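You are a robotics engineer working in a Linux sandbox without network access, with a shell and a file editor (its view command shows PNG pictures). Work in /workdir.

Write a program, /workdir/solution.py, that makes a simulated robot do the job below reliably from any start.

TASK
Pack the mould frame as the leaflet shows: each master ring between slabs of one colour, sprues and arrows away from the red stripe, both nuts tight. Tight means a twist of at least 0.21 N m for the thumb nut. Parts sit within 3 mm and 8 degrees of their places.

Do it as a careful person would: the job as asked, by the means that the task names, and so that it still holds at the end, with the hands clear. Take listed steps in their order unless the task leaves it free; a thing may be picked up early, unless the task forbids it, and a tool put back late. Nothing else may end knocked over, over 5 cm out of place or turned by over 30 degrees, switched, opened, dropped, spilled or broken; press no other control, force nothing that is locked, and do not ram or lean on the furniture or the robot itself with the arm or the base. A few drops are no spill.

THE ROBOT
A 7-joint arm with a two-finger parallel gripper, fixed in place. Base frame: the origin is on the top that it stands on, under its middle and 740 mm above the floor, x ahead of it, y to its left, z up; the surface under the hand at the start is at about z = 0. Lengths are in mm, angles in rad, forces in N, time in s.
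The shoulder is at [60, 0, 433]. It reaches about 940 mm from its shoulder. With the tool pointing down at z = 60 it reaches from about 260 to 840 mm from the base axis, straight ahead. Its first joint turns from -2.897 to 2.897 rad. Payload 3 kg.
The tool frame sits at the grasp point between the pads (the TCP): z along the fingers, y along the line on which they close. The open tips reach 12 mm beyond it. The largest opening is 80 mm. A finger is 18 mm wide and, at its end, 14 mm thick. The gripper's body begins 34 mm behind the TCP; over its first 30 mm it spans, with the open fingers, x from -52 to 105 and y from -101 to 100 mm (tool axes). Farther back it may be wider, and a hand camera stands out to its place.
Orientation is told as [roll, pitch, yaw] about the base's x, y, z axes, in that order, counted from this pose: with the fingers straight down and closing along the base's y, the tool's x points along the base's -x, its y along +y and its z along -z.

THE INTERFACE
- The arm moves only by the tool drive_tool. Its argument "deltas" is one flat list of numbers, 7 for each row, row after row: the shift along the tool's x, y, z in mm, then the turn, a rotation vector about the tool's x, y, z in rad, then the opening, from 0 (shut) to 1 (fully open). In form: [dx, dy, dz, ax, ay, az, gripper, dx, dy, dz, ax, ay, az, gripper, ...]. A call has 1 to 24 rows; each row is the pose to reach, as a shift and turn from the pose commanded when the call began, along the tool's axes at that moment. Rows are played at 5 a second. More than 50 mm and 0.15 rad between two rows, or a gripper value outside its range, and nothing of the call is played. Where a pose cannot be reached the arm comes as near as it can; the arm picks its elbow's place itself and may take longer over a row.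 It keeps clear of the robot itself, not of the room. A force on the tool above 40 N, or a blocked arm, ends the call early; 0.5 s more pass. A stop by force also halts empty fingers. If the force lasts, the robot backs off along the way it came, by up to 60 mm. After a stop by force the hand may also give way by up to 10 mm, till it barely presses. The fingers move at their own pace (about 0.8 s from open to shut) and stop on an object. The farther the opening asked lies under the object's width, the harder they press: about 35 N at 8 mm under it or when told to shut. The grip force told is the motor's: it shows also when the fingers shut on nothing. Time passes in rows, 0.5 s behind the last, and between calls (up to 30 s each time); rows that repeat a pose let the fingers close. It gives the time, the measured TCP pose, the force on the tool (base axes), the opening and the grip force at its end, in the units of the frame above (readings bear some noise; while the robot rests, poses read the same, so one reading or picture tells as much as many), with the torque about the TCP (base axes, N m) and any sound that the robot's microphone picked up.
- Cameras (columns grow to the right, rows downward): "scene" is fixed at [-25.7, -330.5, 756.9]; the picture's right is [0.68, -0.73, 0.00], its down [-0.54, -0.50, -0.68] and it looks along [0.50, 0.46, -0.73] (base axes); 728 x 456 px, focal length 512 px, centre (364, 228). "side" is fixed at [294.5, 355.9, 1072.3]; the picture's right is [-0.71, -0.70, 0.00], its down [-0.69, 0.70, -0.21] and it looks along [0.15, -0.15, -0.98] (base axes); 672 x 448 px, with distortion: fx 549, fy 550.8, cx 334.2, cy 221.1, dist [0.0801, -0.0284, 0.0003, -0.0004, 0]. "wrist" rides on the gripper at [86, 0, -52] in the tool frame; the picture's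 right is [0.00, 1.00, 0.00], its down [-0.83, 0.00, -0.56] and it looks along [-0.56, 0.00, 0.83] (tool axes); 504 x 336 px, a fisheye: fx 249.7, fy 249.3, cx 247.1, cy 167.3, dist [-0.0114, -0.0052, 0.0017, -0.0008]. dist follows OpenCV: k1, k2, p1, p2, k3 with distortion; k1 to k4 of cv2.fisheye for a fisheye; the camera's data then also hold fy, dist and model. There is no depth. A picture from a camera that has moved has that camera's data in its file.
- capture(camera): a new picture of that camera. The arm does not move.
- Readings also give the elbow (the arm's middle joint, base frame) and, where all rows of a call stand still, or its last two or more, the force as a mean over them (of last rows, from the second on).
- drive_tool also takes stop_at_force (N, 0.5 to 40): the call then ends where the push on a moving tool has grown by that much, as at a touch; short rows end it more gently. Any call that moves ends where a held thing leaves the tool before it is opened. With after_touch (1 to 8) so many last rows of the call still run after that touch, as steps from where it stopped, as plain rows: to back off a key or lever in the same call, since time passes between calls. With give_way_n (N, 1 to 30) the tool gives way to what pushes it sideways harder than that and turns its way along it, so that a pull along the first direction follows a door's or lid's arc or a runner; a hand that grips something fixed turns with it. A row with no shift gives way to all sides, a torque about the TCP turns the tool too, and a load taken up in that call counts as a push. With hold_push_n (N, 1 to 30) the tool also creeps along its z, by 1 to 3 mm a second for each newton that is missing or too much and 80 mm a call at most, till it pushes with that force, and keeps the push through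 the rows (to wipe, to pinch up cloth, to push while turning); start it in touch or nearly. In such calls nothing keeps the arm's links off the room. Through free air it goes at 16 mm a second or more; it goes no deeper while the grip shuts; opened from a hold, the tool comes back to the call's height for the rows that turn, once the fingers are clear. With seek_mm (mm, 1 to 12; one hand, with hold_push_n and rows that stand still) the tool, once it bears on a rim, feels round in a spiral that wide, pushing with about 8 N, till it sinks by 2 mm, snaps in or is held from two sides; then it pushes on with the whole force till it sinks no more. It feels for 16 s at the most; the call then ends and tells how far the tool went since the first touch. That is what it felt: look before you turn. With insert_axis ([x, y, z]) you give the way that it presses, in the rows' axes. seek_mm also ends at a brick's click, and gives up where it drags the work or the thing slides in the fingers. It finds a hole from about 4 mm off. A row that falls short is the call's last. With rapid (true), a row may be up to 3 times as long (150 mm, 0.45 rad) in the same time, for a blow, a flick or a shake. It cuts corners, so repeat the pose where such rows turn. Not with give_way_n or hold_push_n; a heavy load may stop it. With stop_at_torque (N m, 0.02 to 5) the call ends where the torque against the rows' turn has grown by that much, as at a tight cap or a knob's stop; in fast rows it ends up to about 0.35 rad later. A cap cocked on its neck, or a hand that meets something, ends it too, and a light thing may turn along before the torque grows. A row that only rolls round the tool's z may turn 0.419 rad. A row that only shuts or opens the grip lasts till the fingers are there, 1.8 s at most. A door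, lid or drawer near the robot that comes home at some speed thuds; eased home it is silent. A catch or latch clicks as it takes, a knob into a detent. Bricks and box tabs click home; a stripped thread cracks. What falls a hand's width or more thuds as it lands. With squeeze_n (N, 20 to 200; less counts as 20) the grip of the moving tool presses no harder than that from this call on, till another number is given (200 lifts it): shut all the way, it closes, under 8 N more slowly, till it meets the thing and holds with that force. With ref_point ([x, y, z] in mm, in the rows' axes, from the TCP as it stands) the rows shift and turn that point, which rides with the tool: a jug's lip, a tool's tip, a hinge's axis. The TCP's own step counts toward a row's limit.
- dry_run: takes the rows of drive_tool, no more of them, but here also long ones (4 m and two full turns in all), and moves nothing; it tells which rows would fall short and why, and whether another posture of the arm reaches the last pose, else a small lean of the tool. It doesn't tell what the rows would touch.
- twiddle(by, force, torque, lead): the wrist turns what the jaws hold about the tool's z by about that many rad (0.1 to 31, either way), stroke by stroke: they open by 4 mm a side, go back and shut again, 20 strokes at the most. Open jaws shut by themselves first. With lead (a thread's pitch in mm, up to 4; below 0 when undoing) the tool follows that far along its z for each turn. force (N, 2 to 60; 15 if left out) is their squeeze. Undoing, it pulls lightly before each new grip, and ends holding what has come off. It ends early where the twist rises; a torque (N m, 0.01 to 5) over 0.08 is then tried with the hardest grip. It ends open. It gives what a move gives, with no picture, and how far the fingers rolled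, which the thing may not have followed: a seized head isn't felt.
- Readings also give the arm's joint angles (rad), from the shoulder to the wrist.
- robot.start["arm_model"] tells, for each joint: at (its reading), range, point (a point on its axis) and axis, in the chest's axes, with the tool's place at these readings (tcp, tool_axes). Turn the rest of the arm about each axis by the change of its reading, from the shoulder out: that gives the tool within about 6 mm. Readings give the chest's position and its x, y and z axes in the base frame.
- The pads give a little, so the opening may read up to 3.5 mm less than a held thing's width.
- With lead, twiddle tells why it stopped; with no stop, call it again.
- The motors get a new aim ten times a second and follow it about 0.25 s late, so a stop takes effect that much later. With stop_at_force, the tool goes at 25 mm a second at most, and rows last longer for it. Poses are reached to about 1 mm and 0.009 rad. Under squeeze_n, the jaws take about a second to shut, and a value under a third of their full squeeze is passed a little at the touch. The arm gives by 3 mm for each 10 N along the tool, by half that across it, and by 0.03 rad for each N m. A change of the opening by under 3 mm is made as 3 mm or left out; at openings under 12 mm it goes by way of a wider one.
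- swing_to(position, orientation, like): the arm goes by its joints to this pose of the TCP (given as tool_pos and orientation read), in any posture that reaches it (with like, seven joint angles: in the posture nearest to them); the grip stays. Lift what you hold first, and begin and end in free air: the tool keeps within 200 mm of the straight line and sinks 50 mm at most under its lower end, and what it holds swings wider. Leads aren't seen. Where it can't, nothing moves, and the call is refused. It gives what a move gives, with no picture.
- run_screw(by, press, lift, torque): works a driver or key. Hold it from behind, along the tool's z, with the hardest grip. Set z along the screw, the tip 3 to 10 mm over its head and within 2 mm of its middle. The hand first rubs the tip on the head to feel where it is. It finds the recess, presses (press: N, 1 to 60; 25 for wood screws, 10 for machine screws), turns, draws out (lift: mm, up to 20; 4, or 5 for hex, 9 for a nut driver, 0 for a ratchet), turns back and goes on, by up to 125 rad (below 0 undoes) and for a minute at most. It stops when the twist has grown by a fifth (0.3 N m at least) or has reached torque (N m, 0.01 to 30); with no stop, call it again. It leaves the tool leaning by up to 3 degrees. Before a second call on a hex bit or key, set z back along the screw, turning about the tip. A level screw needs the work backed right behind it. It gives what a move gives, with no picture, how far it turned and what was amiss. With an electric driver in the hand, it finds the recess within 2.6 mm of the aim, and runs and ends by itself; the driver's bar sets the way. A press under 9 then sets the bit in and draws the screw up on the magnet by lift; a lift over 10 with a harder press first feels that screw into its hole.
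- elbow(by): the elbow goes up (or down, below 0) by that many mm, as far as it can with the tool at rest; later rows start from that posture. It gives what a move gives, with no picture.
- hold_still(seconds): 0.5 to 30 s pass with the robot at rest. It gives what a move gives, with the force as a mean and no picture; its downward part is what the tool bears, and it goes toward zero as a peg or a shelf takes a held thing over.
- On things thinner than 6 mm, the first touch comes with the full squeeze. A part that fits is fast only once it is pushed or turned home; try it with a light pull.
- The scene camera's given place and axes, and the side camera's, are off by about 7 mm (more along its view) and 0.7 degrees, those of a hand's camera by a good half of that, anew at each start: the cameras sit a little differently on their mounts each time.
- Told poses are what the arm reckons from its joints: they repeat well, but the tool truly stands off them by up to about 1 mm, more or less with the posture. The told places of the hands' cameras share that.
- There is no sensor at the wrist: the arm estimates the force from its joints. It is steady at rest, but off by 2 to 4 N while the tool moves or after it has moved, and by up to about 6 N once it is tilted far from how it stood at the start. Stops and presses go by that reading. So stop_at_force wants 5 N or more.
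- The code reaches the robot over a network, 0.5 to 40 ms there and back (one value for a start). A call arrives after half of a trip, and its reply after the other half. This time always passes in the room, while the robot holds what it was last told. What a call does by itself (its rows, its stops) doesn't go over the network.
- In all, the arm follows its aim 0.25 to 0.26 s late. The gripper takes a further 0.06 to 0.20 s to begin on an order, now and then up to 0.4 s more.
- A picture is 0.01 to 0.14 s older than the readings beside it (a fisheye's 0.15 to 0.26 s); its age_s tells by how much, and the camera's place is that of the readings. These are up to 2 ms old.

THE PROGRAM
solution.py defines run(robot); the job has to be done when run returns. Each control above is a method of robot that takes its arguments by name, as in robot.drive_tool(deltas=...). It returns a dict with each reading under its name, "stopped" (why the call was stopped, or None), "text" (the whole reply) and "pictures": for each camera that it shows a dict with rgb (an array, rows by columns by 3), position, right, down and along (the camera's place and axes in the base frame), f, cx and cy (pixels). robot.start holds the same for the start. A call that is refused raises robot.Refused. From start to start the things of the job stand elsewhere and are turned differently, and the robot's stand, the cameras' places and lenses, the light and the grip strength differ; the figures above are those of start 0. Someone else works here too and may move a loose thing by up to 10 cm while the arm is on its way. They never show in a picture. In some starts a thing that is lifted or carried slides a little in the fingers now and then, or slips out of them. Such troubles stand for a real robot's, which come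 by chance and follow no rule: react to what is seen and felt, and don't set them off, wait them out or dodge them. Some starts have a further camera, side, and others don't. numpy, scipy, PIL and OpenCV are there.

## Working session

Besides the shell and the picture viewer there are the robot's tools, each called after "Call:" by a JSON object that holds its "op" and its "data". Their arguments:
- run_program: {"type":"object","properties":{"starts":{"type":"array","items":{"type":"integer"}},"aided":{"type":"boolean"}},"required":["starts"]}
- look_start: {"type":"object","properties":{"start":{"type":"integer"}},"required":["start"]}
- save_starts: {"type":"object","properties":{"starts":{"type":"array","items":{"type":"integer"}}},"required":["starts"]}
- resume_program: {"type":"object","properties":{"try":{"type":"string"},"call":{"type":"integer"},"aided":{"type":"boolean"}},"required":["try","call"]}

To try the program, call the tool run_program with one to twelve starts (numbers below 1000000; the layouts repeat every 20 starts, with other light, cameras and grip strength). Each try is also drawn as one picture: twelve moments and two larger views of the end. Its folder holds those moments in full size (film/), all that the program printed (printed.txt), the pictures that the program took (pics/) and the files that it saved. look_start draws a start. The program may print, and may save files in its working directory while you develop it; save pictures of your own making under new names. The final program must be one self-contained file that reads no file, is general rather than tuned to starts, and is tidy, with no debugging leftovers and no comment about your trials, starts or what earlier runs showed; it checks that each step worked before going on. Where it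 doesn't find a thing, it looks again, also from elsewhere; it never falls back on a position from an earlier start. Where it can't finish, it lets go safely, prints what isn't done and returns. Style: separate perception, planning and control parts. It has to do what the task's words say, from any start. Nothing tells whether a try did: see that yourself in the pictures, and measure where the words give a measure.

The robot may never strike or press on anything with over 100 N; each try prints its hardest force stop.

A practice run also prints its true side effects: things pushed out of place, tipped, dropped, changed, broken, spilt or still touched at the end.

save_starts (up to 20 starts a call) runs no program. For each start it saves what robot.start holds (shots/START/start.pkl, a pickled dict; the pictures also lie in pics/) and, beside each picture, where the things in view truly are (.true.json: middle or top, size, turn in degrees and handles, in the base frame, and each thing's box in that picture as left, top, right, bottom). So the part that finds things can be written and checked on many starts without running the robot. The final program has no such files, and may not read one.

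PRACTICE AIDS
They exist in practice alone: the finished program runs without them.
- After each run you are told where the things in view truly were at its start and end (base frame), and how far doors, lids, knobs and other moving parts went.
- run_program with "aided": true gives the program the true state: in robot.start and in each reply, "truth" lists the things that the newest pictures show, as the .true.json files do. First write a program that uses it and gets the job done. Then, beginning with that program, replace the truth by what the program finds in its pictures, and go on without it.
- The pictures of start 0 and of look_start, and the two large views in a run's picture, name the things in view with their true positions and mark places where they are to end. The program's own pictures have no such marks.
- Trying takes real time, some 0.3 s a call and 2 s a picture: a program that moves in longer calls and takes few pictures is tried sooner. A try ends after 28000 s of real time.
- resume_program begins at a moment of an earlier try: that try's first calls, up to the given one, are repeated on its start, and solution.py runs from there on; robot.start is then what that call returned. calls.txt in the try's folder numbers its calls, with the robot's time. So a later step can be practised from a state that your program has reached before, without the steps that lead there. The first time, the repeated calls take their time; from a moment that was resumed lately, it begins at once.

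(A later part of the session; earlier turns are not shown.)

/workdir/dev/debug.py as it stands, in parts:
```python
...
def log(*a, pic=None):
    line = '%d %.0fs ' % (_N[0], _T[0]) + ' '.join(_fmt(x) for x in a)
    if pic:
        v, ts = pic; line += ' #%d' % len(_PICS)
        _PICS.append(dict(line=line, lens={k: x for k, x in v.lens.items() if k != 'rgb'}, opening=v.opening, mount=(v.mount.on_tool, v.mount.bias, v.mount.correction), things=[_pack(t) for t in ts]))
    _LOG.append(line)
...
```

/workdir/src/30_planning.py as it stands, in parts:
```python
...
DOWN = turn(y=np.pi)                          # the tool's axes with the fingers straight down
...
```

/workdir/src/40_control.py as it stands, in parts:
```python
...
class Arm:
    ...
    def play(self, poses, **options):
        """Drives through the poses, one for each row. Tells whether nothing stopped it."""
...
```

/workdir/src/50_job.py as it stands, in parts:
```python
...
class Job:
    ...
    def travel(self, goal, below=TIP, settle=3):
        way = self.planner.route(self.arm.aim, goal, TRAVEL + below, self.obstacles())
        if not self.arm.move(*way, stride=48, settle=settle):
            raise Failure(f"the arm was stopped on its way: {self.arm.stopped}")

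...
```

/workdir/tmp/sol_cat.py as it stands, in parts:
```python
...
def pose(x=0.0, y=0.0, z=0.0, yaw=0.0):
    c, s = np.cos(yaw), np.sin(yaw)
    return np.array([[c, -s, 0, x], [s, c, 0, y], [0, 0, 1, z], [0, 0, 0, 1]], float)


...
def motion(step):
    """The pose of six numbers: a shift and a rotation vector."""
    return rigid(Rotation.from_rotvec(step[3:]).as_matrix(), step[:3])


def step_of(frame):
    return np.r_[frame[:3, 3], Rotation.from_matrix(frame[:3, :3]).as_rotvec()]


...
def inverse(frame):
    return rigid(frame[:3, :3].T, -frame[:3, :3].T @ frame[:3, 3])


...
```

```bash
cd /workdir && cat src/50_job.py dev/build.py dev/debug.py dev/show.py dev/util.py
```

```text
# ======================================================================================
# The job
# ======================================================================================

STOCK = {HOLDER: 1, LEAFLET: 1, FRAME: 2, RING: 3, PLATE: 1, NUT: 2, **{slab: 1 for slab in SLABS}}
STEADY = (0.6, 0.6, 0.6, 0.003, 0.003, 0.004)


class Job:
    def __init__(self, robot):
        self.robot = robot
        self.reach = Reach(robot.start)
        self.planner = Planner(self.reach)
        self.arm = Arm(robot, self.planner)
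        self.stack = Stack(Thing(BASE, np.eye(4)))
        self.mould, self.bench, self.views = None, [], []

    def obstacles(self, but=None):
        things = [thing for thing in [self.mould, *self.bench] if thing and thing is not but]
        return np.vstack([STAND] + [thing.points for thing in things])

    def travel(self, goal, below=TIP, settle=3):
        way = self.planner.route(self.arm.aim, goal, TRAVEL + below, self.obstacles())
        if not self.arm.move(*way, stride=48, settle=settle):
            raise Failure(f"the arm was stopped on its way: {self.arm.stopped}")

    def look_at(self, target, height, yaw=None, avoid=()):
        yaw = yaw_of(self.arm.aim) if yaw is None else yaw
        tool = self.planner.viewpoint(target, height, self.obstacles(), yaw, avoid)
        if tool is None:
            return None
        self.arm.opening = 80.0
        self.travel(tool)
        return self.arm.look()

    def find_mould(self):
        pictures = self.robot.start["pictures"]
        views = [self.arm.view_of(pictures["wrist"])] + [View(p) for name, p in pictures.items() if name != "wrist"]
        for view in views:
            found = detect(view, BASE, self.reach.shoulder, 750)
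            if found:
                break
        base = found[0]
        front = yaw_of(base.pose) + np.pi / 2
        self.arm.move(at_height(self.arm.aim, max(self.arm.aim[2, 3], 300)))
        view = self.look_at(carry(base.pose, (0, 20, 0)), 220, front)
        base = detect(view, BASE, base.pose[:, 3], 100)[0]
        self.mould = Thing(self.stack, base.pose)
        views = [view]
        for yaw, height, y in ((0, 90, 0), (-1, 110, 0), (1.2, 110, 0), (2.1, 100, -10), (np.pi, 90, -25)):
            tool = base.pose @ pose(0, y, height, np.pi / 2 + yaw) @ DOWN
            if self.reach.slack(tool) > 5:
                self.travel(tool, settle=4)
                views.append(self.arm.look())
        misfit = calibrate(self.arm.mount, views, [base])
        log('calib', len(views), misfit, self.arm.mount.correction, base.pose, self.arm.mount.on_tool[:3, 3], self.arm.mount.bias)  # DBG
        self.mould.pose = base.pose
        self.take_stock(view)

    def take_stock(self, view):
        self.views.append(view)
        eye = view.camera[:3, 3]
        middle = eye[:2] - 0.45 * eye[2] * view.tool[:2, 0]
        for model, count in STOCK.items():
            for thing in detect(view, model, middle, 1.1 * eye[2], count):
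                self.bench.append(thing)
        kept = []
        for thing in sorted(self.bench, key=lambda t: -t.support):
            free = all(other.plan_distance(thing.pose[:3, 3]) > 5 and apart(other.pose, thing.pose) > 20 for other in kept + [self.mould])
            if free and sum(other.model is thing.model for other in kept) < STOCK[thing.model]:
                kept.append(thing)
        self.bench = kept

    def survey(self):
        front = yaw_of(self.mould.pose) + np.pi / 2
        for x, y in ((-230, 70), (-250, -130), (0, -140), (230, -60), (230, 110)):
            view = self.look_at(carry(self.mould.pose, (x, y, 0)), 180)
            if view:
                self.take_stock(view)
        for t in self.bench:  # DBG
            log(t.model.name, t.pose, t.support)  # DBG
        holder = [t for t in self.bench if t.model is HOLDER][0]
        self.bench += [Thing(PIN, holder.pose @ pose(x, 0, 4)) for x in (-30, 30)]

    def pick(self, part, seat):
        arm = self.arm
        others = [t for t in self.bench if t is not part] + [self.mould]
        cost, grasp, place = self.planner.grasp_to_fit(part, self.obstacles(part), seat, self.obstacles(part))
        view = self.look_at(part.pose[:3, 3], 85, yaw_of(part.pose @ grasp.tool))
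        seen = locate(view, part, 5, 0.1, others)
        log('seen', part.model.name, seen.pose, seen.support, cost, grasp.tool, pic=(view, [seen]))  # DBG
        part.pose = seen.pose
        arm.opening = grasp.opening
        tool = part.pose @ grasp.tool
        self.travel(raised(tool, 25), settle=3)
        view = arm.look()
        seen = locate(view, part, 2, 0.03, others)
        log('close', inverse(part.pose) @ seen.pose, seen.support, pic=(view, [seen]))  # DBG
        arm.move(tool, stride=5, settle=2, stop_at_force=10)
        arm.grip(0)
        view = arm.look()
        held = Thing(part.model, part.pose)
        seen = refine(view, held, (1, 1, 0.3, 0.004, 0.004, 0.02), others, pivot=view.tool)
        log('shut', arm.width, inverse(view.tool) @ seen.pose @ grasp.tool, seen.support, pic=(view, [seen]))  # DBG
        self.bench.remove(part)
        arm.move(raised(tool, 20), stride=10)
        return Thing(part.model, inverse(view.tool) @ seen.pose), grasp, place

    def align(self, held, place, hover, on=None):
        """Brings the held part `hover` over its place (told on the base plate)."""
        arm = self.arm
        self.travel(raised(self.mould.pose @ place, hover + 3) @ inverse(held.pose), below=held.pose[2, 3], settle=0)
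        arm.move(raised(arm.aim, -3), settle=3)
        for attempt in range(5):
            view = arm.look()
            part = Thing(held.model, view.tool @ held.pose)
            mould = refine(view, self.mould, STEADY, [part], pivot=self.mould.pose @ place)
            part = refine(view, part, (0.7, 0.7, 0.4, 0.01, 0.02, 0.02), [mould], pivot=view.tool)
            log('slide', inverse(view.tool) @ part.pose @ inverse(held.pose), 'mould', inverse(self.mould.pose @ place) @ mould.pose @ place)  # DBG
            wanted = raised(mould.pose @ place, hover)
            error = step_of(inverse(wanted) @ part.pose)
            if not held.model.period:
                error[5] = 0
            log('align', motion(error), part.support, mould.support, pic=(view, [part, mould]))  # DBG
            if np.hypot(*error[:2]) + abs(error[5]) * held.model.radius < 0.3 or attempt == 4:
                break
            goal = part.pose @ inverse(motion(error)) @ inverse(part.pose) @ arm.aim
            arm.move(raised(goal, 3), goal, settle=3)
        return hover + error[2]

    def fit(self, model, seat, hover, short):
        arm = self.arm
        parts = [t for t in self.bench if t.model is model]
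        world = self.mould.pose @ seat
        part = min(parts, key=lambda t: self.planner.grasp_to_fit(t, self.obstacles(t), world, self.obstacles(t))[0])
        if self.planner.grasp_to_fit(part, self.obstacles(part), world, self.obstacles(part))[1] is None:
            self.fetch(part, world)
        held, grasp, place = self.pick(part, world)
        place = inverse(self.mould.pose) @ place
        gap = self.align(held, place, hover)
        goal = raised(arm.aim, short - gap)
        arm.move(goal, stride=2, settle=2, stop_at_force=12)
        view = arm.look()
        part = refine(view, Thing(model, view.tool @ held.pose), (0.7, 0.7, 0.4, 0.01, 0.02, 0.02), [self.mould], pivot=view.tool)
        log('down', inverse(goal) @ arm.pose, arm.force, inverse(self.mould.pose @ place) @ part.pose, pic=(view, [part, self.mould]))  # DBG
        if model is NUT:
            return
        if arm.pose[2, 3] > goal[2, 3] + 2.5:
            raise Failure("stuck")
        arm.grip(min(80, grasp.width + 7))
        arm.move(raised(arm.aim, 25), stride=13)
        view = self.look_at(world[:3, 3], 100)
        part = Thing(model, self.mould.pose @ place)
        mould = refine(view, self.mould, STEADY, [part], pivot=part.pose)
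        part = refine(view, part, (1, 1, 1, 0.02, 0.02, 0.03), [mould])
        log('placed', inverse(mould.pose @ place) @ part.pose, part.support, pic=(view, [part, mould]))  # DBG
        self.stack.things.append(Thing(model, place))

    def fetch(self, part, seat):
        arm = self.arm
        obstacles = self.obstacles(part)
        view = self.look_at(part.pose[:3, 3], 100)
        part.pose = locate(view, part, 5, 0.1).pose
        cost, grasp = min(((g.cost + self.planner.cost(part.pose @ g.tool, g.opening, obstacles), g) for g in fetching_grasps(part.model)), key=lambda o: o[0])
        log('fetch', cost, grasp.tool, self.reach.slack(part.pose @ grasp.tool))  # DBG
        spots = sorted(grid(200, 15).reshape(-1, 3), key=np.linalg.norm)
        for shift in spots:
            there = Thing(part.model, pose(*shift) @ part.pose)
            if not 270 < self.reach.radius(there.pose[:, 3]) < 740 or there.plan_distance(obstacles[obstacles[:, 2] < 60]).min() < 12:
                continue
            if self.planner.cost(there.pose @ grasp.tool, grasp.opening, obstacles) < 8 and self.planner.grasp_to_fit(there, obstacles, seat, obstacles)[0] < 9:
                break
        tool = part.pose @ grasp.tool
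        arm.opening = grasp.opening
        self.travel(raised(tool, 25))
        view = arm.look()
        seen = locate(view, part, 3, 0.03)
        log('close', inverse(part.pose) @ seen.pose, seen.support, there.pose, pic=(view, [seen]))  # DBG
        arm.move(tool, stride=5, settle=2, stop_at_force=12)
        arm.grip(0)
        log('shut', arm.width, inverse(tool) @ arm.pose, pic=(arm.look(), [seen]))  # DBG
        arm.move(raised(tool, 20), raised(there.pose @ grasp.tool, 20), stride=15, settle=3)
        log('carried', arm.width, pic=(arm.look(), [Thing(part.model, raised(there.pose, 20))]))  # DBG
        arm.move(raised(there.pose @ grasp.tool, 0.3), stride=4, stop_at_force=12)
        arm.grip(grasp.opening)
        arm.move(raised(arm.aim, 30), stride=15)
        part.pose = there.pose

    def steps(self):
        first, second, top = BASE_TOP, BASE_TOP + LAYER, BASE_TOP + 2 * LAYER
        steps = [(PIN, pose(x, y, 4), 12, 0) for x, y in BUSHES]
        steps += [(FRAME, pose(z=first), STUD_TOP + 3 - first, 0)]
        steps += [(bed, pose(x, 0, first), 15, 7.5) for bed, x in zip(BEDS, WINDOWS)]
        steps += [(RING, pose(x, CAVITY_Y, second - 4.5), 8, 2) for x in WINDOWS]
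        steps += [(FRAME, pose(z=second), STUD_TOP + 3 - second, 0)]
        steps += [(cover, pose(x, 0, second), 15, 7.5) for cover, x in zip(COVERS, WINDOWS)]
        steps += [(PLATE, pose(z=top), STUD_TOP + 3 - top, 0)]
        return steps + [(NUT, pose(x, y, STUD_TOP), 4, -1) for x, y in STUDS]


"""build.py [final] | [first last [rundir]] [extra.py]"""
import sys,glob,pickle,zlib,base64
src=''.join(open(f).read() for f in sorted(glob.glob('/workdir/src/*.py')))
a=sys.argv[1:];extra=''
if a and a[-1].endswith('.py'): extra=open(a.pop()).read()
if a==['final']:
    src=''.join(l for l in src.splitlines(True) if '# DBG' not in l).rstrip()+'\n'
else:
    first,last=(int(a[0]),int(a[1])) if a else (0,99);res=None
    if len(a)>2:
        d=glob.glob(f'/workdir/runs/{int(a[2]):03d}_*')[0];st=pickle.load(open(d+'/dbg.pkl','rb'))['states'][first]
        res=base64.b64encode(zlib.compress(pickle.dumps(st))).decode();print('resume',d.split('/')[-1],'call',st['call'])
    src+=open('/workdir/dev/debug.py').read()+f'_FIRST,_LAST,_RESUME={first},{last},{res!r}\n'+extra
compile(src,'solution.py','exec');open('/workdir/solution.py','w').write(src)


# ---- development harness ----
import pickle as _pk, io as _io, base64 as _b64, zlib as _zl, time as _tm, traceback as _tb
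_LOG = []; _PICS = []; _N = [0]; _T = [0.0]
_MODELS = {m.name: m for m in list(globals().values()) + list(SLABS) if isinstance(m, Model)}
def _fmt(a):
    if isinstance(a, np.ndarray) and a.shape == (4, 4):
        s = step_of(a)
        if np.linalg.norm(s[3:]) < 0.3: return '[%.2f %.2f %.2f|%.0f %.0f %.0f]' % (*s[:3], *s[3:] * 1e3)
        return '[%.1f %.1f %.1f|yaw %.1f tilt %.1f]' % (*s[:3], np.degrees(yaw_of(a)), np.degrees(tilt_of(a)))
    if isinstance(a, np.ndarray): return '(' + ' '.join('%.2f' % x for x in a.ravel()) + ')'
    if isinstance(a, (float, np.floating)): return '%.2f' % a
    return str(a)
def _pack(t): return ([_pack(x) for x in t.model.things] if isinstance(t.model, Stack) else t.model.name, t.pose.copy(), t.support)
def _unpack(p):
    if isinstance(p[0], str): return Thing(_MODELS[p[0]], p[1], p[2])
    st = Stack(_unpack(p[0][0])); st.things = [_unpack(x) for x in p[0]]; return Thing(st, p[1], p[2])
def log(*a, pic=None):
    line = '%d %.0fs ' % (_N[0], _T[0]) + ' '.join(_fmt(x) for x in a)
    if pic:
        v, ts = pic; line += ' #%d' % len(_PICS)
        _PICS.append(dict(line=line, lens={k: x for k, x in v.lens.items() if k != 'rgb'}, opening=v.opening, mount=(v.mount.on_tool, v.mount.bias, v.mount.correction), things=[_pack(t) for t in ts]))
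    _LOG.append(line)
class _Spy:
    def __init__(s, r): s.r = r; s.start = r.start; s.Refused = r.Refused; s.calls = []; s.n = 0
    def __getattr__(s, name):
        def f(**kw):
            d = getattr(s.r, name)(**kw); _N[0] += 1; _T[0] = d.get('time', _T[0])
            if name == 'capture':
                for p in d['pictures'].values(): p['n'] = s.n; p['cam'] = kw['camera']
                s.n += kw['camera'] == 'wrist'
            else:
                known = ('time', 'tool_pos', 'orientation', 'wrist_force', 'ft_torque', 'grip_', 'joint', 'elbow', 'chest')
                extra = ' / '.join(l for l in d['text'].split('\n') if not l.startswith(known))
                opts = {k: v for k, v in kw.items() if k != 'deltas'}
                s.calls.append('%d %s %s rows %d t %s p %s o %s F %s M %s g %s %s q %s | %s' % (_N[0], name, opts, len(kw.get('deltas', ())) // 7, d.get('time'), d.get('tool_pos'), d.get('orientation'), d.get('wrist_force'), d.get('ft_torque'), d.get('grip_width'), d.get('grip_force'), d.get('joint angles'), extra))
                if d['stopped'] or 'sound' in extra or 'hear' in extra or name not in ('drive_tool', 'hold_still'): log('!!', name, opts, extra[:400])
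            return d
        return f
def _state(job):
    m = job.arm.mount
    return dict(call=_N[0], pairs=m.pairs[:40], corr=m.correction, on=m.on_tool, bias=m.bias, mould=_pack(job.mould), bench=[_pack(t) for t in job.bench], aim=job.arm.aim, opening=job.arm.opening)
def _restore(job, s):
    m = job.arm.mount; m.pairs, m.correction, m.on_tool, m.bias = s['pairs'], s['corr'], s['on'], s['bias']
    job.mould = _unpack(s['mould']); job.stack = job.mould.model; job.bench = [_unpack(t) for t in s['bench']]
    job.arm.aim, job.arm.opening = s['aim'], s['opening']; _N[0] = s['call']
def run(robot):
    spy = _Spy(robot); job = Job(spy); states = {}; t0 = _tm.time()
    try:
        if _RESUME: _restore(job, _pk.loads(_zl.decompress(_b64.b64decode(_RESUME))))
        else: job.find_mould(); job.survey()
        for k, step in enumerate(job.steps()):
            if _FIRST <= k <= _LAST:
                states[k] = _state(job); log('== step', k, step[0].name); job.fit(*step)
        states[_LAST + 1] = _state(job)
        _extra(job)
    except Exception: log(_tb.format_exc()[-900:])
    log('real', _tm.time() - t0, 'cpu', _tm.process_time())
    open('log.txt', 'w').write('\n'.join(_LOG) + '\n'); open('replies.txt', 'w').write('\n'.join(spy.calls) + '\n')
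    _pk.dump(dict(pics=_PICS, states=states), open('dbg.pkl', 'wb'))
def _extra(job): pass
"""show.py run [z<width>] [raw] k k ... -> tmp/a.png"""
from util import *
s=loaddbg();g=pics(s,sys.argv[1]);ims=[];w=None;raw=False
for a in sys.argv[2:]:
    if a=='raw': raw=not raw;continue
    if a[0]=='z': w=int(a[1:]);continue
    if a[0]=='r': g=pics(s,a[1:]);continue
    v,T,l=g(int(a))
    if w:
        u=v.project(s.carry(T[0].pose,(T[0].model.low+T[0].model.high)/2));im=overlay(s,v,[] if raw else T,400/w,(*u,w,w*.8))
    else: im=overlay(s,v,[] if raw else T,1.25)
    im=np.ascontiguousarray(im);cv2.putText(im,a+' '+l.split()[2],(4,14),0,.5,(255,255,255),1);ims.append(im)
sheet(ims,min(len(ims),4 if w else 3),'/workdir/tmp/a.png')
import numpy as np, cv2, pickle
def sheet(ims,cols,path,scale=1):
    h=max(i.shape[0] for i in ims); w=max(i.shape[1] for i in ims)
    rows=(len(ims)+cols-1)//cols
    S=np.zeros((rows*h,cols*w,3),np.uint8)
    for k,i in enumerate(ims):
        if i.ndim==2: i=np.dstack([i]*3)
        S[k//cols*h:k//cols*h+i.shape[0],k%cols*w:k%cols*w+i.shape[1]]=np.clip(i,0,255)
    if scale!=1: S=cv2.resize(S,None,fx=scale,fy=scale,interpolation=cv2.INTER_CUBIC if scale>1 else cv2.INTER_AREA)
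    cv2.imwrite(path,S[:,:,::-1])
import glob,types,sys
def load():
    m=types.ModuleType('sol'); sys.modules['sol']=m
    src=''.join(open(f).read() for f in sorted(glob.glob('/workdir/src/*.py')))
    open('/workdir/tmp/sol_cat.py','w').write(src)
    exec(compile(src,'/workdir/tmp/sol_cat.py','exec'),m.__dict__); return m
def overlay(s,view,things,sc=2,crop=None,gamma=.75,others=True):
    im=cv2.resize((255*(np.asarray(view.lens['rgb'])/255.)**gamma).astype(np.uint8),None,fx=sc,fy=sc,interpolation=cv2.INTER_CUBIC)
    for k,t in enumerate(things):
        _,px,_=s.visible_edges(view,t,[o for o in things if o is not t] if others else ())
        for p in px: cv2.circle(im,tuple(((p+.5)*sc*16-8).astype(int)),12,[(0,255,0),(255,0,0),(0,255,255),(255,255,0)][k%4],-1,cv2.LINE_AA,4)
    if crop is not None:
        x,y,w,h=[int(v*sc) for v in crop]; x=min(max(x-w//2,0),im.shape[1]-w);y=min(max(y-h//2,0),im.shape[0]-h); im=im[y:y+h,x:x+w]
    return im
np.set_printoptions(suppress=True,precision=2,linewidth=170)
def loaddbg():
    s=load(); exec(open('/workdir/dev/debug.py').read(),s.__dict__); return s
def rundir(n): return glob.glob(f'/workdir/runs/{int(n):03d}_*')[0]
def pics(s,n):
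    d=rundir(n);D=pickle.load(open(d+'/dbg.pkl','rb'))
    import json,os
    F=sorted(glob.glob(d+'/pics/*_wrist.png'),key=lambda f:int(os.path.basename(f).split('_')[0]))
    J={}
    for f in F:
        j=json.load(open(f[:-3]+'json'));J[(tuple(j['position']),j['age_s'])]=f
    def get(k):
        p=D['pics'][k];m=s.Mount();m.on_tool,m.bias,m.correction=p['mount']
        lens=dict(p['lens']);lens['rgb']=cv2.imread(J[(tuple(lens['position']),lens['age_s'])])[:,:,::-1].copy()
        return s.View(lens,m,p['opening']),[s._unpack(t) for t in p['things']],p['line']
    get.lines=[p['line'] for p in D['pics']];get.states=D['states']
    return get
```

```bash
cd /workdir && cat runs/006_start0/log.txt && tail -n 12 runs/006_start0/replies.txt && ls runs/006_start0 && python3 dev/show.py 6 14 15 16 19 20 21
```

```text
11 20s calib 5 0.20 [-1.11 0.04 0.86|-6 1 3] [497.6 152.8 0.0|yaw -135.2 tilt 0.0] (86.38 0.02 -52.57) (0.57 1.42 -0.00)
21 76s blue cover [622.7 257.7 0.0|yaw -133.0 tilt 0.0] 1.00
21 76s pin holder [721.4 258.5 0.0|yaw 42.5 tilt 0.0] 1.00
21 76s window frame [332.5 -84.7 0.0|yaw 51.2 tilt 0.0] 0.99
21 76s window frame [234.8 15.9 0.0|yaw 44.4 tilt 0.0] 0.98
21 76s pink cover [682.3 324.7 0.0|yaw -137.1 tilt 0.0] 0.96
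21 76s orange cover [750.2 404.1 0.0|yaw -162.5 tilt 0.0] 0.96
21 76s press plate [591.3 69.8 0.0|yaw 46.8 tilt 0.0] 0.95
21 76s blue bed [539.6 504.9 0.0|yaw -168.4 tilt 0.0] 0.93
21 76s pink bed [508.3 388.6 0.0|yaw -99.0 tilt 0.0] 0.93
21 76s orange bed [631.0 390.0 0.0|yaw -137.5 tilt 0.0] 0.92
21 76s thumb nut [408.35 -147.38 0.00|0 0 0] 0.90
21 76s thumb nut [482.18 -87.28 0.00|0 0 0] 0.90
21 76s master ring [377.0 173.3 0.0|yaw 101.6 tilt 0.0] 0.78
21 76s master ring [423.8 244.0 0.0|yaw 140.8 tilt 0.0] 0.74
21 76s master ring [453.3 312.3 0.0|yaw 108.0 tilt 0.0] 0.62
21 76s == step 0 guide pin
23 91s seen guide pin [699.8 237.6 4.0|yaw 42.5 tilt 0.0] 0.62 1.56 [0.0 0.0 32.5|yaw 75.0 tilt 180.0] #0
25 92s close [-0.07 0.44 0.00|0 0 -0] 0.60 #1
28 96s shut 6.80 [-0.01 -0.13 -0.14|-3 0 -3] 0.37 #2
33 106s slide [-0.10 -0.07 -0.15|4 2 -0] mould [0.34 -0.14 -0.02|-2 2 -1]
33 106s align [-0.10 -0.47 -0.09|-5 -6 0] 0.65 0.86 #3
35 108s slide [-0.05 -0.10 -0.19|4 9 0] mould [0.27 -0.52 0.09|-1 2 -0]
35 108s align [-0.14 0.20 0.36|-9 4 0] 0.68 0.86 #4
37 110s down [-0.10 0.23 -1.19|2 5 3] (-1.50 0.30 5.60) [0.08 0.54 0.98|1 4 -2] #5
41 114s placed [-0.21 0.70 0.81|-2 -2 -0] 0.90 #6
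41 114s == step 1 guide pin
44 123s seen guide pin [744.0 278.5 4.0|yaw 42.5 tilt 0.0] 0.47 1.78 [0.0 0.0 32.5|yaw 75.0 tilt 180.0] #7
46 125s close [0.45 0.52 0.00|0 0 -0] 0.66 #8
49 128s shut 6.80 [-0.75 -0.30 0.23|2 -1 1] 0.34 #9
54 138s slide [0.07 -0.02 0.05|1 3 0] mould [0.03 0.01 0.42|1 -0 0]
54 138s align [0.28 -0.07 -0.47|-4 -2 0] 0.40 0.81 #10
56 140s down [-0.76 0.18 -0.70|3 -6 -4] (2.30 -1.30 2.00) [0.09 1.07 1.23|4 -4 3] #11
60 144s placed [-0.12 0.38 -0.40|-8 -3 0] 0.92 #12
60 144s == step 2 window frame
63 151s seen window frame [332.6 -84.9 0.0|yaw 51.2 tilt 0.0] 0.87 1.42 [0.0 0.0 15.0|yaw 90.0 tilt 180.0] #13
65 153s close [0.04 -0.06 0.00|0 0 -1] 0.87 #14
68 156s shut 69.80 [-0.10 -0.21 0.55|0 -2 -1] 0.88 #15
73 166s slide [-0.08 -0.07 -0.05|-1 -7 0] mould [0.02 -0.02 -0.00|-1 2 0]
73 166s align [0.35 0.06 -0.01|4 -1 4] 0.87 0.79 #16
75 167s slide [-0.09 -0.09 -0.04|-2 -7 -0] mould [0.17 -0.00 -0.23|-1 1 -1]
75 167s align [-0.72 0.01 0.17|4 0 -3] 0.85 0.82 #17
77 169s slide [0.01 -0.09 0.01|-1 -3 -0] mould [0.08 -0.11 -0.13|-0 0 -1]
77 169s align [-0.04 -0.47 -0.07|-9 0 -3] 0.94 0.82 #18
79 171s slide [-0.06 -0.08 -0.01|-1 -5 0] mould [-0.22 0.03 0.06|-1 0 -1]
79 171s align [0.37 0.51 0.17|2 -0 5] 0.89 0.81 #19
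81 172s slide [-0.06 -0.09 -0.02|-1 -6 -0] mould [0.01 -0.03 0.06|-0 1 -1]
81 172s align [-0.33 -0.27 0.18|3 -1 -4] 0.87 0.81 #20
82 176s !! drive_tool {'stop_at_force': 12} stopped in row 17: the force on the tool changed by as much as was asked; the commanded pose now lies on the row's line, as far along as the tool got
83 176s down [-0.41 -0.04 -18.88|17 -1 -2] (0.90 1.40 1.70) [0.51 0.77 20.02|8 -45 7] #21
83 176s Traceback (most recent call last):
  File "solution.py", line 1139, in run
    states[k] = _state(job); log('== step', k, step[0].name); job.fit(*step)
                                                              ~~~~~~~^^^^^^^
  File "solution.py", line 1033, in fit
    raise Failure("stuck")
<run_path>.Failure: stuck

83 176s real 148.28 cpu 62.80
64 drive_tool {} rows 5 t 153.0 p [332.2, -85.0, 40.1] o [0.002, 0.002, 2.463] F [0.2, 1.7, 2.1] M [-0.17, -0.07, 0.15] g 79.9 0.1 q [-1.478, -1.653, 2.239, 2.759, 2.227, 1.414, -3.639] | mean force: [0.35, 1.5, 1.64]
66 drive_tool {'stop_at_force': 10} rows 7 t 155.0 p [333.0, -84.7, 15.5] o [0.002, 0.002, 2.463] F [-0.2, 0.7, 1.8] M [-0.17, -0.06, 0.16] g 79.9 0.1 q [-1.503, -1.67, 2.297, 2.709, 2.281, 1.379, -3.641] | mean force: [-0.14, 0.67, 1.79]
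67 drive_tool {} rows 3 t 156.4 p [332.9, -84.7, 15.4] o [0.002, 0.003, 2.463] F [-1.0, 1.4, 2.9] M [0.3, -0.2, 0.21] g 69.8 35.2 q [-1.503, -1.67, 2.297, 2.709, 2.283, 1.379, -3.639] | mean force: [-0.39, 0.99, 2.42]
69 drive_tool {} rows 2 t 157.4 p [332.3, -84.6, 34.9] o [0.002, 0.002, 2.463] F [-0.1, 2.2, -3.9] M [-0.1, 0.02, -0.02] g 69.8 35.8 q [-1.485, -1.655, 2.253, 2.749, 2.239, 1.403, -3.641] | 
70 drive_tool {} rows 24 t 162.8 p [472.2, 116.5, 90.5] o [0.002, -0.004, -0.283] F [-0.9, -1.0, -1.7] M [0.28, -0.22, -0.03] g 69.8 35.1 q [-1.478, -1.211, 2.028, 2.416, 1.665, 1.002, -0.414] | 
71 drive_tool {} rows 5 t 164.3 p [497.4, 152.9, 77.5] o [0.0, 0.005, -0.787] F [1.0, 1.6, -0.7] M [-0.12, 0.07, 0.06] g 69.8 34.5 q [-1.524, -1.232, 2.063, 2.292, 1.625, 0.99, 0.183] | 
72 drive_tool {} rows 4 t 165.7 p [497.4, 152.8, 74.6] o [-0.002, 0.005, -0.787] F [1.1, 1.2, 0.1] M [-0.22, 0.06, 0.07] g 69.8 34.9 q [-1.527, -1.236, 2.068, 2.288, 1.63, 0.986, 0.182] | mean force: [1.09, 1.25, 0.05]
74 drive_tool {} rows 5 t 167.3 p [498.0, 153.6, 74.7] o [-0.001, 0.005, -0.796] F [0.8, 0.3, -0.9] M [0.08, -0.02, 0.09] g 69.8 35.3 q [-1.527, -1.236, 2.068, 2.285, 1.627, 0.986, 0.194] | mean force: [0.77, 0.35, -0.99]
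76 drive_tool {} rows 5 t 169.0 p [497.6, 153.2, 74.5] o [-0.002, 0.014, -0.796] F [1.0, 0.4, -1.0] M [0.03, 0.12, 0.14] g 69.8 35.1 q [-1.532, -1.232, 2.068, 2.285, 1.627, 0.993, 0.188] | mean force: [1.07, 0.41, -1.12]
78 drive_tool {} rows 5 t 170.7 p [497.9, 152.6, 74.9] o [-0.002, 0.005, -0.787] F [0.7, 1.0, -1.5] M [0.01, 0.03, 0.04] g 69.8 35.5 q [-1.529, -1.236, 2.068, 2.286, 1.627, 0.986, 0.183] | mean force: [0.64, 1.07, -1.52]
80 drive_tool {} rows 5 t 172.3 p [497.7, 153.3, 74.9] o [-0.001, 0.005, -0.796] F [0.2, 0.8, -1.6] M [0.06, -0.06, 0.03] g 69.8 35.1 q [-1.527, -1.236, 2.068, 2.286, 1.627, 0.986, 0.194] | mean force: [0.14, 0.79, -1.65]
82 drive_tool {'stop_at_force': 12} rows 24 t 176.5 p [497.9, 152.7, 48.0] o [-0.016, 0.003, -0.792] F [0.9, 1.4, 1.7] M [-0.38, 0.15, 0.13] g 70.0 35.2 q [-1.553, -1.293, 2.115, 2.243, 1.667, 0.981, 0.192] | stopped in row 17: the force on the tool changed by as much as was asked; the commanded pose now lies on the row's line, as far along as the tool got
calls.txt
dbg.pkl
film
film.png
log.txt
pics
printed.txt
replies.txt
solution.py
```

View /workdir/tmp/a.png

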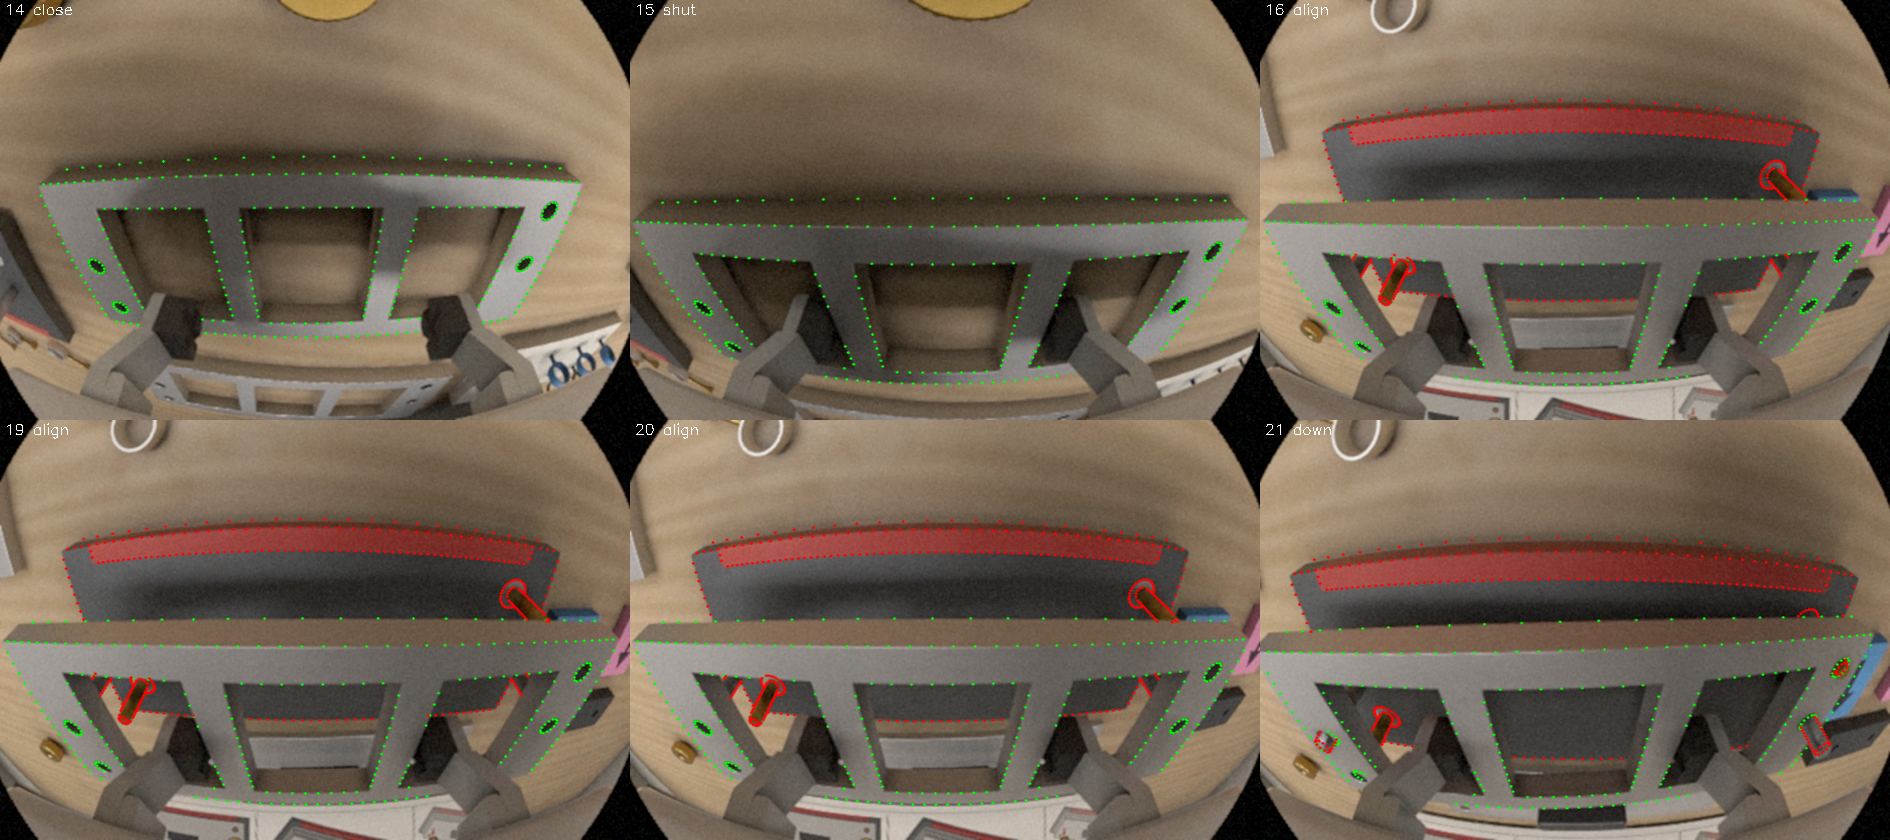

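View /workdir/start0/pics/000_scene.png

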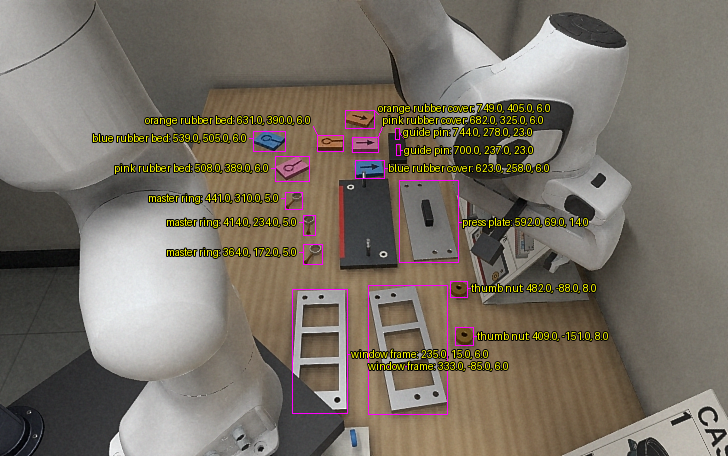

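```bash
cd /workdir && cat > tmp/x1.py <<'EOF'
def _extra(job):
    arm=job.arm; rng=np.random.default_rng(0); out=[]
    home=job.mould.pose@pose(0,0,95,np.pi/2)@DOWN
    job.travel(home)
    def rec(tag,t):
        out.append((tag,step_of(inverse(home)@t),step_of(inverse(home)@arm.pose)))
    rec('home',home)
    for k in range(14):
        t=home@motion(np.r_[rng.uniform(-1,1,3),rng.uniform(-.01,.01,3)])
        arm.play([t@motion([3,3,-3,.03,.03,.03]),t,t,t]);rec('A',t)
    for k in range(14):
        t=home@motion(np.r_[rng.uniform(-1,1,3),rng.uniform(-.01,.01,3)])
        arm.play([t@motion([0,0,-4,0,0,.03]),t,t,t]);rec('B',t)
    for k in range(14):
        t=home@motion(np.r_[rng.uniform(-1,1,3),0,0,0])
        arm.play([t@motion([0,0,-4,0,0,0]),t,t,t]);rec('C',t)
    for k in range(14):
        t=home@motion([.25*k,0,0,0,0,0]);arm.play([t,t]);rec('D',t)
    for k in range(14):
        t=home@motion([0,0,0,0,0,.002*k]);arm.play([t,t]);rec('E',t)
    for k in range(14):
        t=home@motion([0,0,0,.002*k,0,0]);arm.play([t,t]);rec('F',t)
    for tag,c,m in out:
        log(tag,motion(c),motion(m),'err',motion(m-c))
    _pk.dump((home,out),open('exp.pkl','wb'))
EOF
python3 dev/build.py 2 1 6 tmp/x1.py
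```

```text
resume 006_start0 call 60
```

Call:
{"op": "resume_program", "data": {"try": "006_start0", "call": 60, "aided": true}}

```text
start 0: the program ran to its end; ended at 242 s after 85 calls; force stops 0; side effects: none; picture: runs/007_start0/film.png
truly, at the start (base frame, mm): guide pin middle [744.0, 278.0, 23.0], turned 43.0 degrees; guide pin middle [700.0, 237.0, 23.0], turned 43.0 degrees; window frame middle [235.0, 15.0, 6.0], turned -135.0 degrees; window frame middle [333.0, -85.0, 6.0], turned -129.0 degrees; pink rubber bed middle [508.0, 389.0, 6.0], turned -99.0 degrees; pink rubber cover middle [682.0, 325.0, 6.0], turned -137.0 degrees; master ring middle [441.0, 310.0, 5.0], turned 104.0 degrees; orange rubber bed middle [631.0, 390.0, 6.0], turned -138.0 degrees; orange rubber cover middle [749.0, 405.0, 6.0], turned -162.0 degrees; master ring middle [414.0, 234.0, 5.0], turned 135.0 degrees; blue rubber bed middle [539.0, 505.0, 6.0], turned -168.0 degrees; blue rubber cover middle [623.0, 258.0, 6.0], turned -133.0 degrees; master ring middle [364.0, 172.0, 5.0], turned 105.0 degrees; press plate middle [592.0, 69.0, 14.0], turned -133.0 degrees; thumb nut middle [482.0, -88.0, 8.0], turned 61.0 degrees; thumb nut middle [409.0, -151.0, 8.0], turned 82.0 degrees
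truly, at the end (base frame, mm): guide pin middle [450.0, 65.0, 24.0], turned -120.0 degrees; guide pin middle [546.0, 241.0, 24.0], turned -120.0 degrees; window frame middle [235.0, 15.0, 6.0], turned -135.0 degrees; window frame middle [333.0, -85.0, 6.0], turned -129.0 degrees; pink rubber bed middle [508.0, 389.0, 6.0], turned -99.0 degrees; pink rubber cover middle [682.0, 325.0, 6.0], turned -137.0 degrees; master ring middle [441.0, 310.0, 5.0], turned 104.0 degrees; orange rubber bed middle [631.0, 390.0, 6.0], turned -138.0 degrees; orange rubber cover middle [749.0, 405.0, 6.0], turned -162.0 degrees; master ring middle [414.0, 234.0, 5.0], turned 135.0 degrees; blue rubber bed middle [539.0, 505.0, 6.0], turned -168.0 degrees; blue rubber cover middle [623.0, 258.0, 6.0], turned -133.0 degrees; master ring middle [364.0, 172.0, 5.0], turned 105.0 degrees; press plate middle [592.0, 69.0, 14.0], turned -133.0 degrees; thumb nut middle [482.0, -88.0, 8.0], turned 61.0 degrees; thumb nut middle [409.0, -151.0, 8.0], turned 82.0 degrees
```

```bash
cd /workdir && cat runs/007*/log.txt
```

```text
145 242s home [0.00 0.00 0.00|0 0 0] [0.26 -0.33 -0.30|2 3 -3] err [0.26 -0.33 -0.30|2 3 -3]
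145 242s A [0.27 -0.46 -0.92|-10 6 8] [0.33 -0.82 -1.30|-9 9 6] err [0.05 -0.36 -0.38|1 3 -2]
145 242s A [0.21 0.46 0.09|9 6 -10] [-0.23 0.59 0.00|12 9 -10] err [-0.45 0.13 -0.08|3 3 0]
145 242s A [0.71 -0.93 0.46|-6 7 1] [1.10 -1.04 0.10|-5 9 -1] err [0.39 -0.11 -0.36|1 2 -2]
145 242s A [-0.40 -0.15 -0.94|-8 3 3] [-0.66 0.45 -1.10|-1 7 6] err [-0.26 0.61 -0.15|6 4 3]
145 242s A [0.23 -0.23 0.99|10 4 3] [0.33 -0.26 0.80|11 5 2] err [0.10 -0.02 -0.19|1 1 -1]
145 242s A [0.38 -0.22 -0.73|4 1 -4] [0.26 -0.47 -0.90|2 3 -3] err [-0.12 -0.25 -0.17|-2 2 1]
145 242s A [-0.03 0.78 0.87|-3 1 -4] [0.12 0.80 1.00|2 1 -3] err [0.15 0.03 0.14|5 -0 1]
145 242s A [0.19 -0.32 -0.22|8 -5 2] [0.26 -0.47 -0.30|7 -5 6] err [0.07 -0.15 -0.08|-1 0 4]
145 242s A [-0.83 0.67 0.57|-5 8 -9] [-1.01 0.81 0.00|-5 7 -11] err [-0.18 0.14 -0.57|0 -1 -2]
145 242s A [-0.33 -0.70 -0.10|6 -5 -9] [-0.52 -0.40 -0.20|7 -4 -4] err [-0.19 0.30 -0.10|1 1 5]
145 242s A [-0.19 -0.60 -0.82|2 -4 3] [-0.31 -0.47 -1.10|5 -2 3] err [-0.12 0.14 -0.28|3 2 -0]
145 242s A [-0.60 0.88 -0.27|-8 3 9] [-0.94 1.02 -0.50|-8 2 9] err [-0.34 0.14 -0.23|-0 -1 1]
145 242s A [-0.12 0.91 -0.00|-1 2 10] [0.19 0.73 -0.20|-2 5 11] err [0.31 -0.18 -0.20|-1 3 1]
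145 242s A [0.90 -0.08 0.52|-0 1 6] [0.97 0.09 0.20|-2 3 3] err [0.07 0.17 -0.31|-2 2 -2]
145 242s B [-0.17 0.47 0.42|9 -8 5] [0.05 0.03 0.10|10 -9 2] err [0.22 -0.44 -0.32|1 -1 -2]
145 242s B [0.85 0.94 -0.97|7 10 9] [0.83 1.08 -1.30|11 9 13] err [-0.02 0.15 -0.33|4 -1 4]
145 242s B [-0.70 0.95 0.78|6 -0 -5] [-0.58 0.95 0.90|11 -0 -5] err [0.12 0.00 0.12|5 0 1]
145 242s B [0.60 0.85 -0.47|1 -1 9] [0.33 0.87 -0.10|0 -0 9] err [-0.27 0.03 0.37|-1 1 1]
145 242s B [-0.92 0.46 0.23|-9 4 -10] [-1.79 0.74 -0.20|-9 9 -8] err [-0.87 0.28 -0.43|0 5 2]
145 242s B [0.52 0.03 0.86|-9 7 -9] [0.33 -0.26 0.70|-10 9 -10] err [-0.19 -0.28 -0.15|-1 2 -1]
145 242s B [-0.31 -0.14 0.93|1 -5 -5] [-0.38 -0.25 0.80|-0 -7 -8] err [-0.07 -0.11 -0.13|-1 -2 -3]
145 242s B [0.78 -0.55 -0.75|-4 2 1] [0.82 -0.90 -1.40|-2 2 2] err [0.05 -0.35 -0.65|2 0 1]
145 242s B [0.62 0.12 -0.42|-2 6 3] [0.75 -0.12 -0.70|-2 7 6] err [0.14 -0.24 -0.27|-0 1 4]
145 242s B [0.92 -0.26 0.11|2 7 -7] [0.76 0.02 0.00|5 7 -3] err [-0.16 0.28 -0.10|3 0 4]
145 242s B [-0.19 0.82 -0.91|6 -2 7] [-0.30 1.23 -0.80|7 -2 9] err [-0.11 0.41 0.12|1 -0 3]
145 242s B [-0.98 -0.27 -0.84|3 -5 4] [-1.30 -0.04 -0.90|6 -2 6] err [-0.32 0.23 -0.05|3 3 2]
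145 242s B [0.89 -0.75 0.73|-9 -2 -1] [1.18 -0.69 1.10|-11 -2 -1] err [0.29 0.06 0.37|-2 0 1]
145 242s B [-0.02 0.95 0.55|-4 -5 7] [-0.30 1.09 0.50|-2 -2 7] err [-0.28 0.14 -0.05|2 3 -0]
145 242s C [0.76 0.02 -0.31|0 0 0] [0.76 0.45 -0.30|-2 -2 -1] err [-0.01 0.43 0.01|-2 -2 -1]
145 242s C [0.99 -0.37 -0.63|0 0 0] [0.89 -0.54 -0.40|-2 -2 -1] err [-0.10 -0.17 0.24|-2 -2 -1]
145 242s C [0.76 0.62 0.34|0 0 0] [0.76 0.73 0.20|-2 -2 -1] err [-0.00 0.11 -0.13|-2 -2 -1]
145 242s C [0.92 0.85 0.50|0 0 0] [0.90 0.87 0.70|-2 -2 -1] err [-0.02 0.02 0.21|-2 -2 -1]
145 242s C [0.72 -0.51 -0.72|0 0 0] [0.89 -0.40 -0.60|-2 -2 -1] err [0.17 0.10 0.12|-2 -2 -1]
145 242s C [0.34 0.43 -0.67|0 0 0] [0.05 0.17 -0.50|-2 -2 -1] err [-0.29 -0.26 0.17|-2 -2 -1]
145 242s C [-0.21 0.82 0.12|0 0 0] [0.19 0.45 0.50|-2 -2 -1] err [0.40 -0.37 0.38|-2 -2 -1]
145 242s C [0.16 -0.61 0.05|0 0 0] [0.18 -1.25 -0.20|-2 -2 -1] err [0.03 -0.64 -0.25|-2 -2 -1]
145 242s C [0.05 -0.82 0.96|0 0 0] [0.40 -1.04 1.00|-2 -2 -1] err [0.35 -0.21 0.04|-2 -2 -1]
145 242s C [0.14 -0.99 0.55|0 0 0] [0.04 -1.10 0.30|-2 -2 -1] err [-0.10 -0.12 -0.24|-2 -2 -1]
145 242s C [0.96 0.18 -0.36|0 0 0] [0.54 0.38 -0.30|-2 -2 -1] err [-0.41 0.20 0.06|-2 -2 -1]
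145 242s C [-0.62 0.35 -0.61|0 0 0] [-0.45 0.24 -0.40|-2 -2 -1] err [0.18 -0.10 0.21|-2 -2 -1]
145 242s C [0.16 0.20 0.92|0 0 0] [0.47 0.31 0.90|-2 -2 -1] err [0.32 0.10 -0.02|-2 -2 -1]
145 242s C [-0.86 -0.00 0.49|0 0 0] [-0.52 0.03 0.70|-2 -2 -1] err [0.34 0.03 0.22|-2 -2 -1]
145 242s D [0.00 0.00 0.00|0 0 0] [0.33 -0.26 -0.10|-2 -2 -1] err [0.33 -0.26 -0.10|-2 -2 -1]
145 242s D [0.25 0.00 0.00|0 0 0] [0.33 -0.26 0.00|-2 -2 -1] err [0.08 -0.26 0.00|-2 -2 -1]
145 242s D [0.50 0.00 0.00|0 0 0] [0.33 -0.26 0.00|-2 -2 -1] err [-0.17 -0.26 0.00|-2 -2 -1]
145 242s D [0.75 -0.00 0.00|0 0 0] [0.33 -0.26 0.00|-2 -2 -1] err [-0.42 -0.26 0.00|-2 -2 -1]
145 242s D [1.00 0.00 0.00|0 0 0] [1.60 0.16 -0.10|-2 -2 -1] err [0.60 0.16 -0.10|-2 -2 -1]
145 242s D [1.25 0.00 0.00|0 0 0] [1.46 0.16 -0.10|-2 -2 -1] err [0.21 0.16 -0.10|-2 -2 -1]
145 242s D [1.50 -0.00 0.00|0 0 0] [1.53 0.23 -0.10|-2 -2 -1] err [0.03 0.23 -0.10|-2 -2 -1]
145 242s D [1.75 0.00 0.00|0 0 0] [1.53 0.23 -0.10|-2 -2 -1] err [-0.22 0.23 -0.10|-2 -2 -1]
145 242s D [2.00 0.00 0.00|0 0 0] [1.46 0.16 -0.10|-2 -2 -1] err [-0.54 0.16 -0.10|-2 -2 -1]
145 242s D [2.25 0.00 0.00|0 0 0] [2.52 0.23 -0.20|-2 -2 -1] err [0.27 0.23 -0.20|-2 -2 -1]
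145 242s D [2.50 -0.00 0.00|0 0 0] [2.52 0.23 -0.20|-2 -2 -1] err [0.02 0.23 -0.20|-2 -2 -1]
145 242s D [2.75 -0.00 0.00|0 0 0] [2.52 0.23 -0.20|-2 -2 -1] err [-0.23 0.23 -0.20|-2 -2 -1]
145 242s D [3.00 0.00 0.00|0 0 0] [2.52 0.23 -0.20|-2 -2 -1] err [-0.48 0.23 -0.20|-2 -2 -1]
145 242s D [3.25 0.00 0.00|0 0 0] [3.30 -0.13 0.10|-2 -2 -1] err [0.05 -0.13 0.10|-2 -2 -1]
145 242s E [0.00 0.00 0.00|0 0 0] [-0.02 -0.33 0.20|-2 -2 -1] err [-0.02 -0.33 0.20|-2 -2 -1]
145 242s E [0.00 0.00 0.00|-0 -0 2] [-0.02 -0.33 0.20|-2 -2 -1] err [-0.02 -0.33 0.20|-2 -2 -3]
145 242s E [0.00 0.00 0.00|-0 -0 4] [-0.02 -0.33 0.20|-2 -2 -1] err [-0.02 -0.33 0.20|-2 -2 -5]
145 242s E [0.00 0.00 0.00|-0 -0 6] [-0.02 -0.33 0.20|-2 -2 8] err [-0.02 -0.33 0.20|-2 -2 2]
145 242s E [0.00 0.00 0.00|-0 0 8] [-0.02 -0.33 0.20|-2 -2 8] err [-0.02 -0.33 0.20|-2 -2 0]
145 242s E [0.00 0.00 0.00|-0 -0 10] [-0.02 -0.33 0.20|-2 -2 8] err [-0.02 -0.33 0.20|-2 -2 -2]
145 242s E [0.00 0.00 0.00|0 -0 12] [-0.02 -0.33 0.20|-2 -2 8] err [-0.02 -0.33 0.20|-2 -2 -4]
145 242s E [0.00 0.00 0.00|-0 0 14] [-0.02 -0.33 0.20|-2 -2 8] err [-0.02 -0.33 0.20|-2 -2 -6]
145 242s E [0.00 0.00 0.00|0 -0 16] [-0.02 -0.33 0.20|-2 -2 16] err [-0.02 -0.33 0.20|-2 -2 0]
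145 242s E [0.00 0.00 0.00|0 0 18] [-0.02 -0.33 0.20|-2 -2 16] err [-0.02 -0.33 0.20|-2 -2 -2]
145 242s E [0.00 0.00 0.00|0 -0 20] [-0.02 -0.33 0.20|-2 -2 16] err [-0.02 -0.33 0.20|-2 -2 -4]
145 242s E [0.00 0.00 0.00|0 -0 22] [-0.02 -0.33 0.20|-2 -2 16] err [-0.02 -0.33 0.20|-2 -2 -6]
145 242s E [0.00 0.00 0.00|-0 0 24] [-0.02 -0.33 0.30|-2 -2 25] err [-0.02 -0.33 0.30|-2 -2 1]
145 242s E [0.00 0.00 0.00|0 -0 26] [-0.02 -0.33 0.30|-2 -2 25] err [-0.02 -0.33 0.30|-2 -2 -1]
145 242s F [0.00 0.00 0.00|0 0 0] [-0.02 -0.33 0.30|-2 -2 2] err [-0.02 -0.33 0.30|-2 -2 2]
145 242s F [0.00 0.00 0.00|2 -0 0] [-0.02 -0.33 0.30|-2 -2 2] err [-0.02 -0.33 0.30|-4 -2 2]
145 242s F [0.00 0.00 0.00|4 -0 0] [-0.09 -0.26 0.30|7 -2 2] err [-0.09 -0.26 0.30|3 -2 2]
145 242s F [0.00 0.00 0.00|6 0 -0] [-0.09 -0.26 0.30|7 -2 2] err [-0.09 -0.26 0.30|1 -2 2]
145 242s F [0.00 0.00 0.00|8 0 -0] [-0.09 -0.26 0.30|7 -2 2] err [-0.09 -0.26 0.30|-1 -2 2]
145 242s F [0.00 0.00 0.00|10 0 0] [-0.09 -0.26 0.30|7 -2 2] err [-0.09 -0.26 0.30|-3 -2 2]
145 242s F [0.00 0.00 0.00|12 0 -0] [-0.09 -0.26 0.30|7 -2 2] err [-0.09 -0.26 0.30|-5 -2 2]
145 242s F [0.00 0.00 0.00|14 -0 -0] [-0.16 -0.18 0.40|16 0 2] err [-0.16 -0.18 0.40|2 0 2]
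145 242s F [0.00 0.00 0.00|16 0 0] [-0.09 -0.11 0.30|16 0 2] err [-0.09 -0.11 0.30|-0 0 2]
145 242s F [0.00 0.00 0.00|18 0 -0] [-0.09 -0.11 0.30|16 0 2] err [-0.09 -0.11 0.30|-2 0 2]
145 242s F [0.00 0.00 0.00|20 -0 0] [-0.09 -0.11 0.30|16 0 2] err [-0.09 -0.11 0.30|-4 0 2]
145 242s F [0.00 0.00 0.00|22 -0 -0] [-0.16 -0.04 0.40|24 0 2] err [-0.16 -0.04 0.40|2 0 2]
145 242s F [0.00 0.00 0.00|24 0 0] [-0.09 -0.11 0.40|24 0 2] err [-0.09 -0.11 0.40|-0 0 2]
145 242s F [0.00 0.00 0.00|26 -0 0] [-0.09 -0.11 0.40|24 0 2] err [-0.09 -0.11 0.40|-2 0 2]
145 242s real 33.68 cpu 0.84
```

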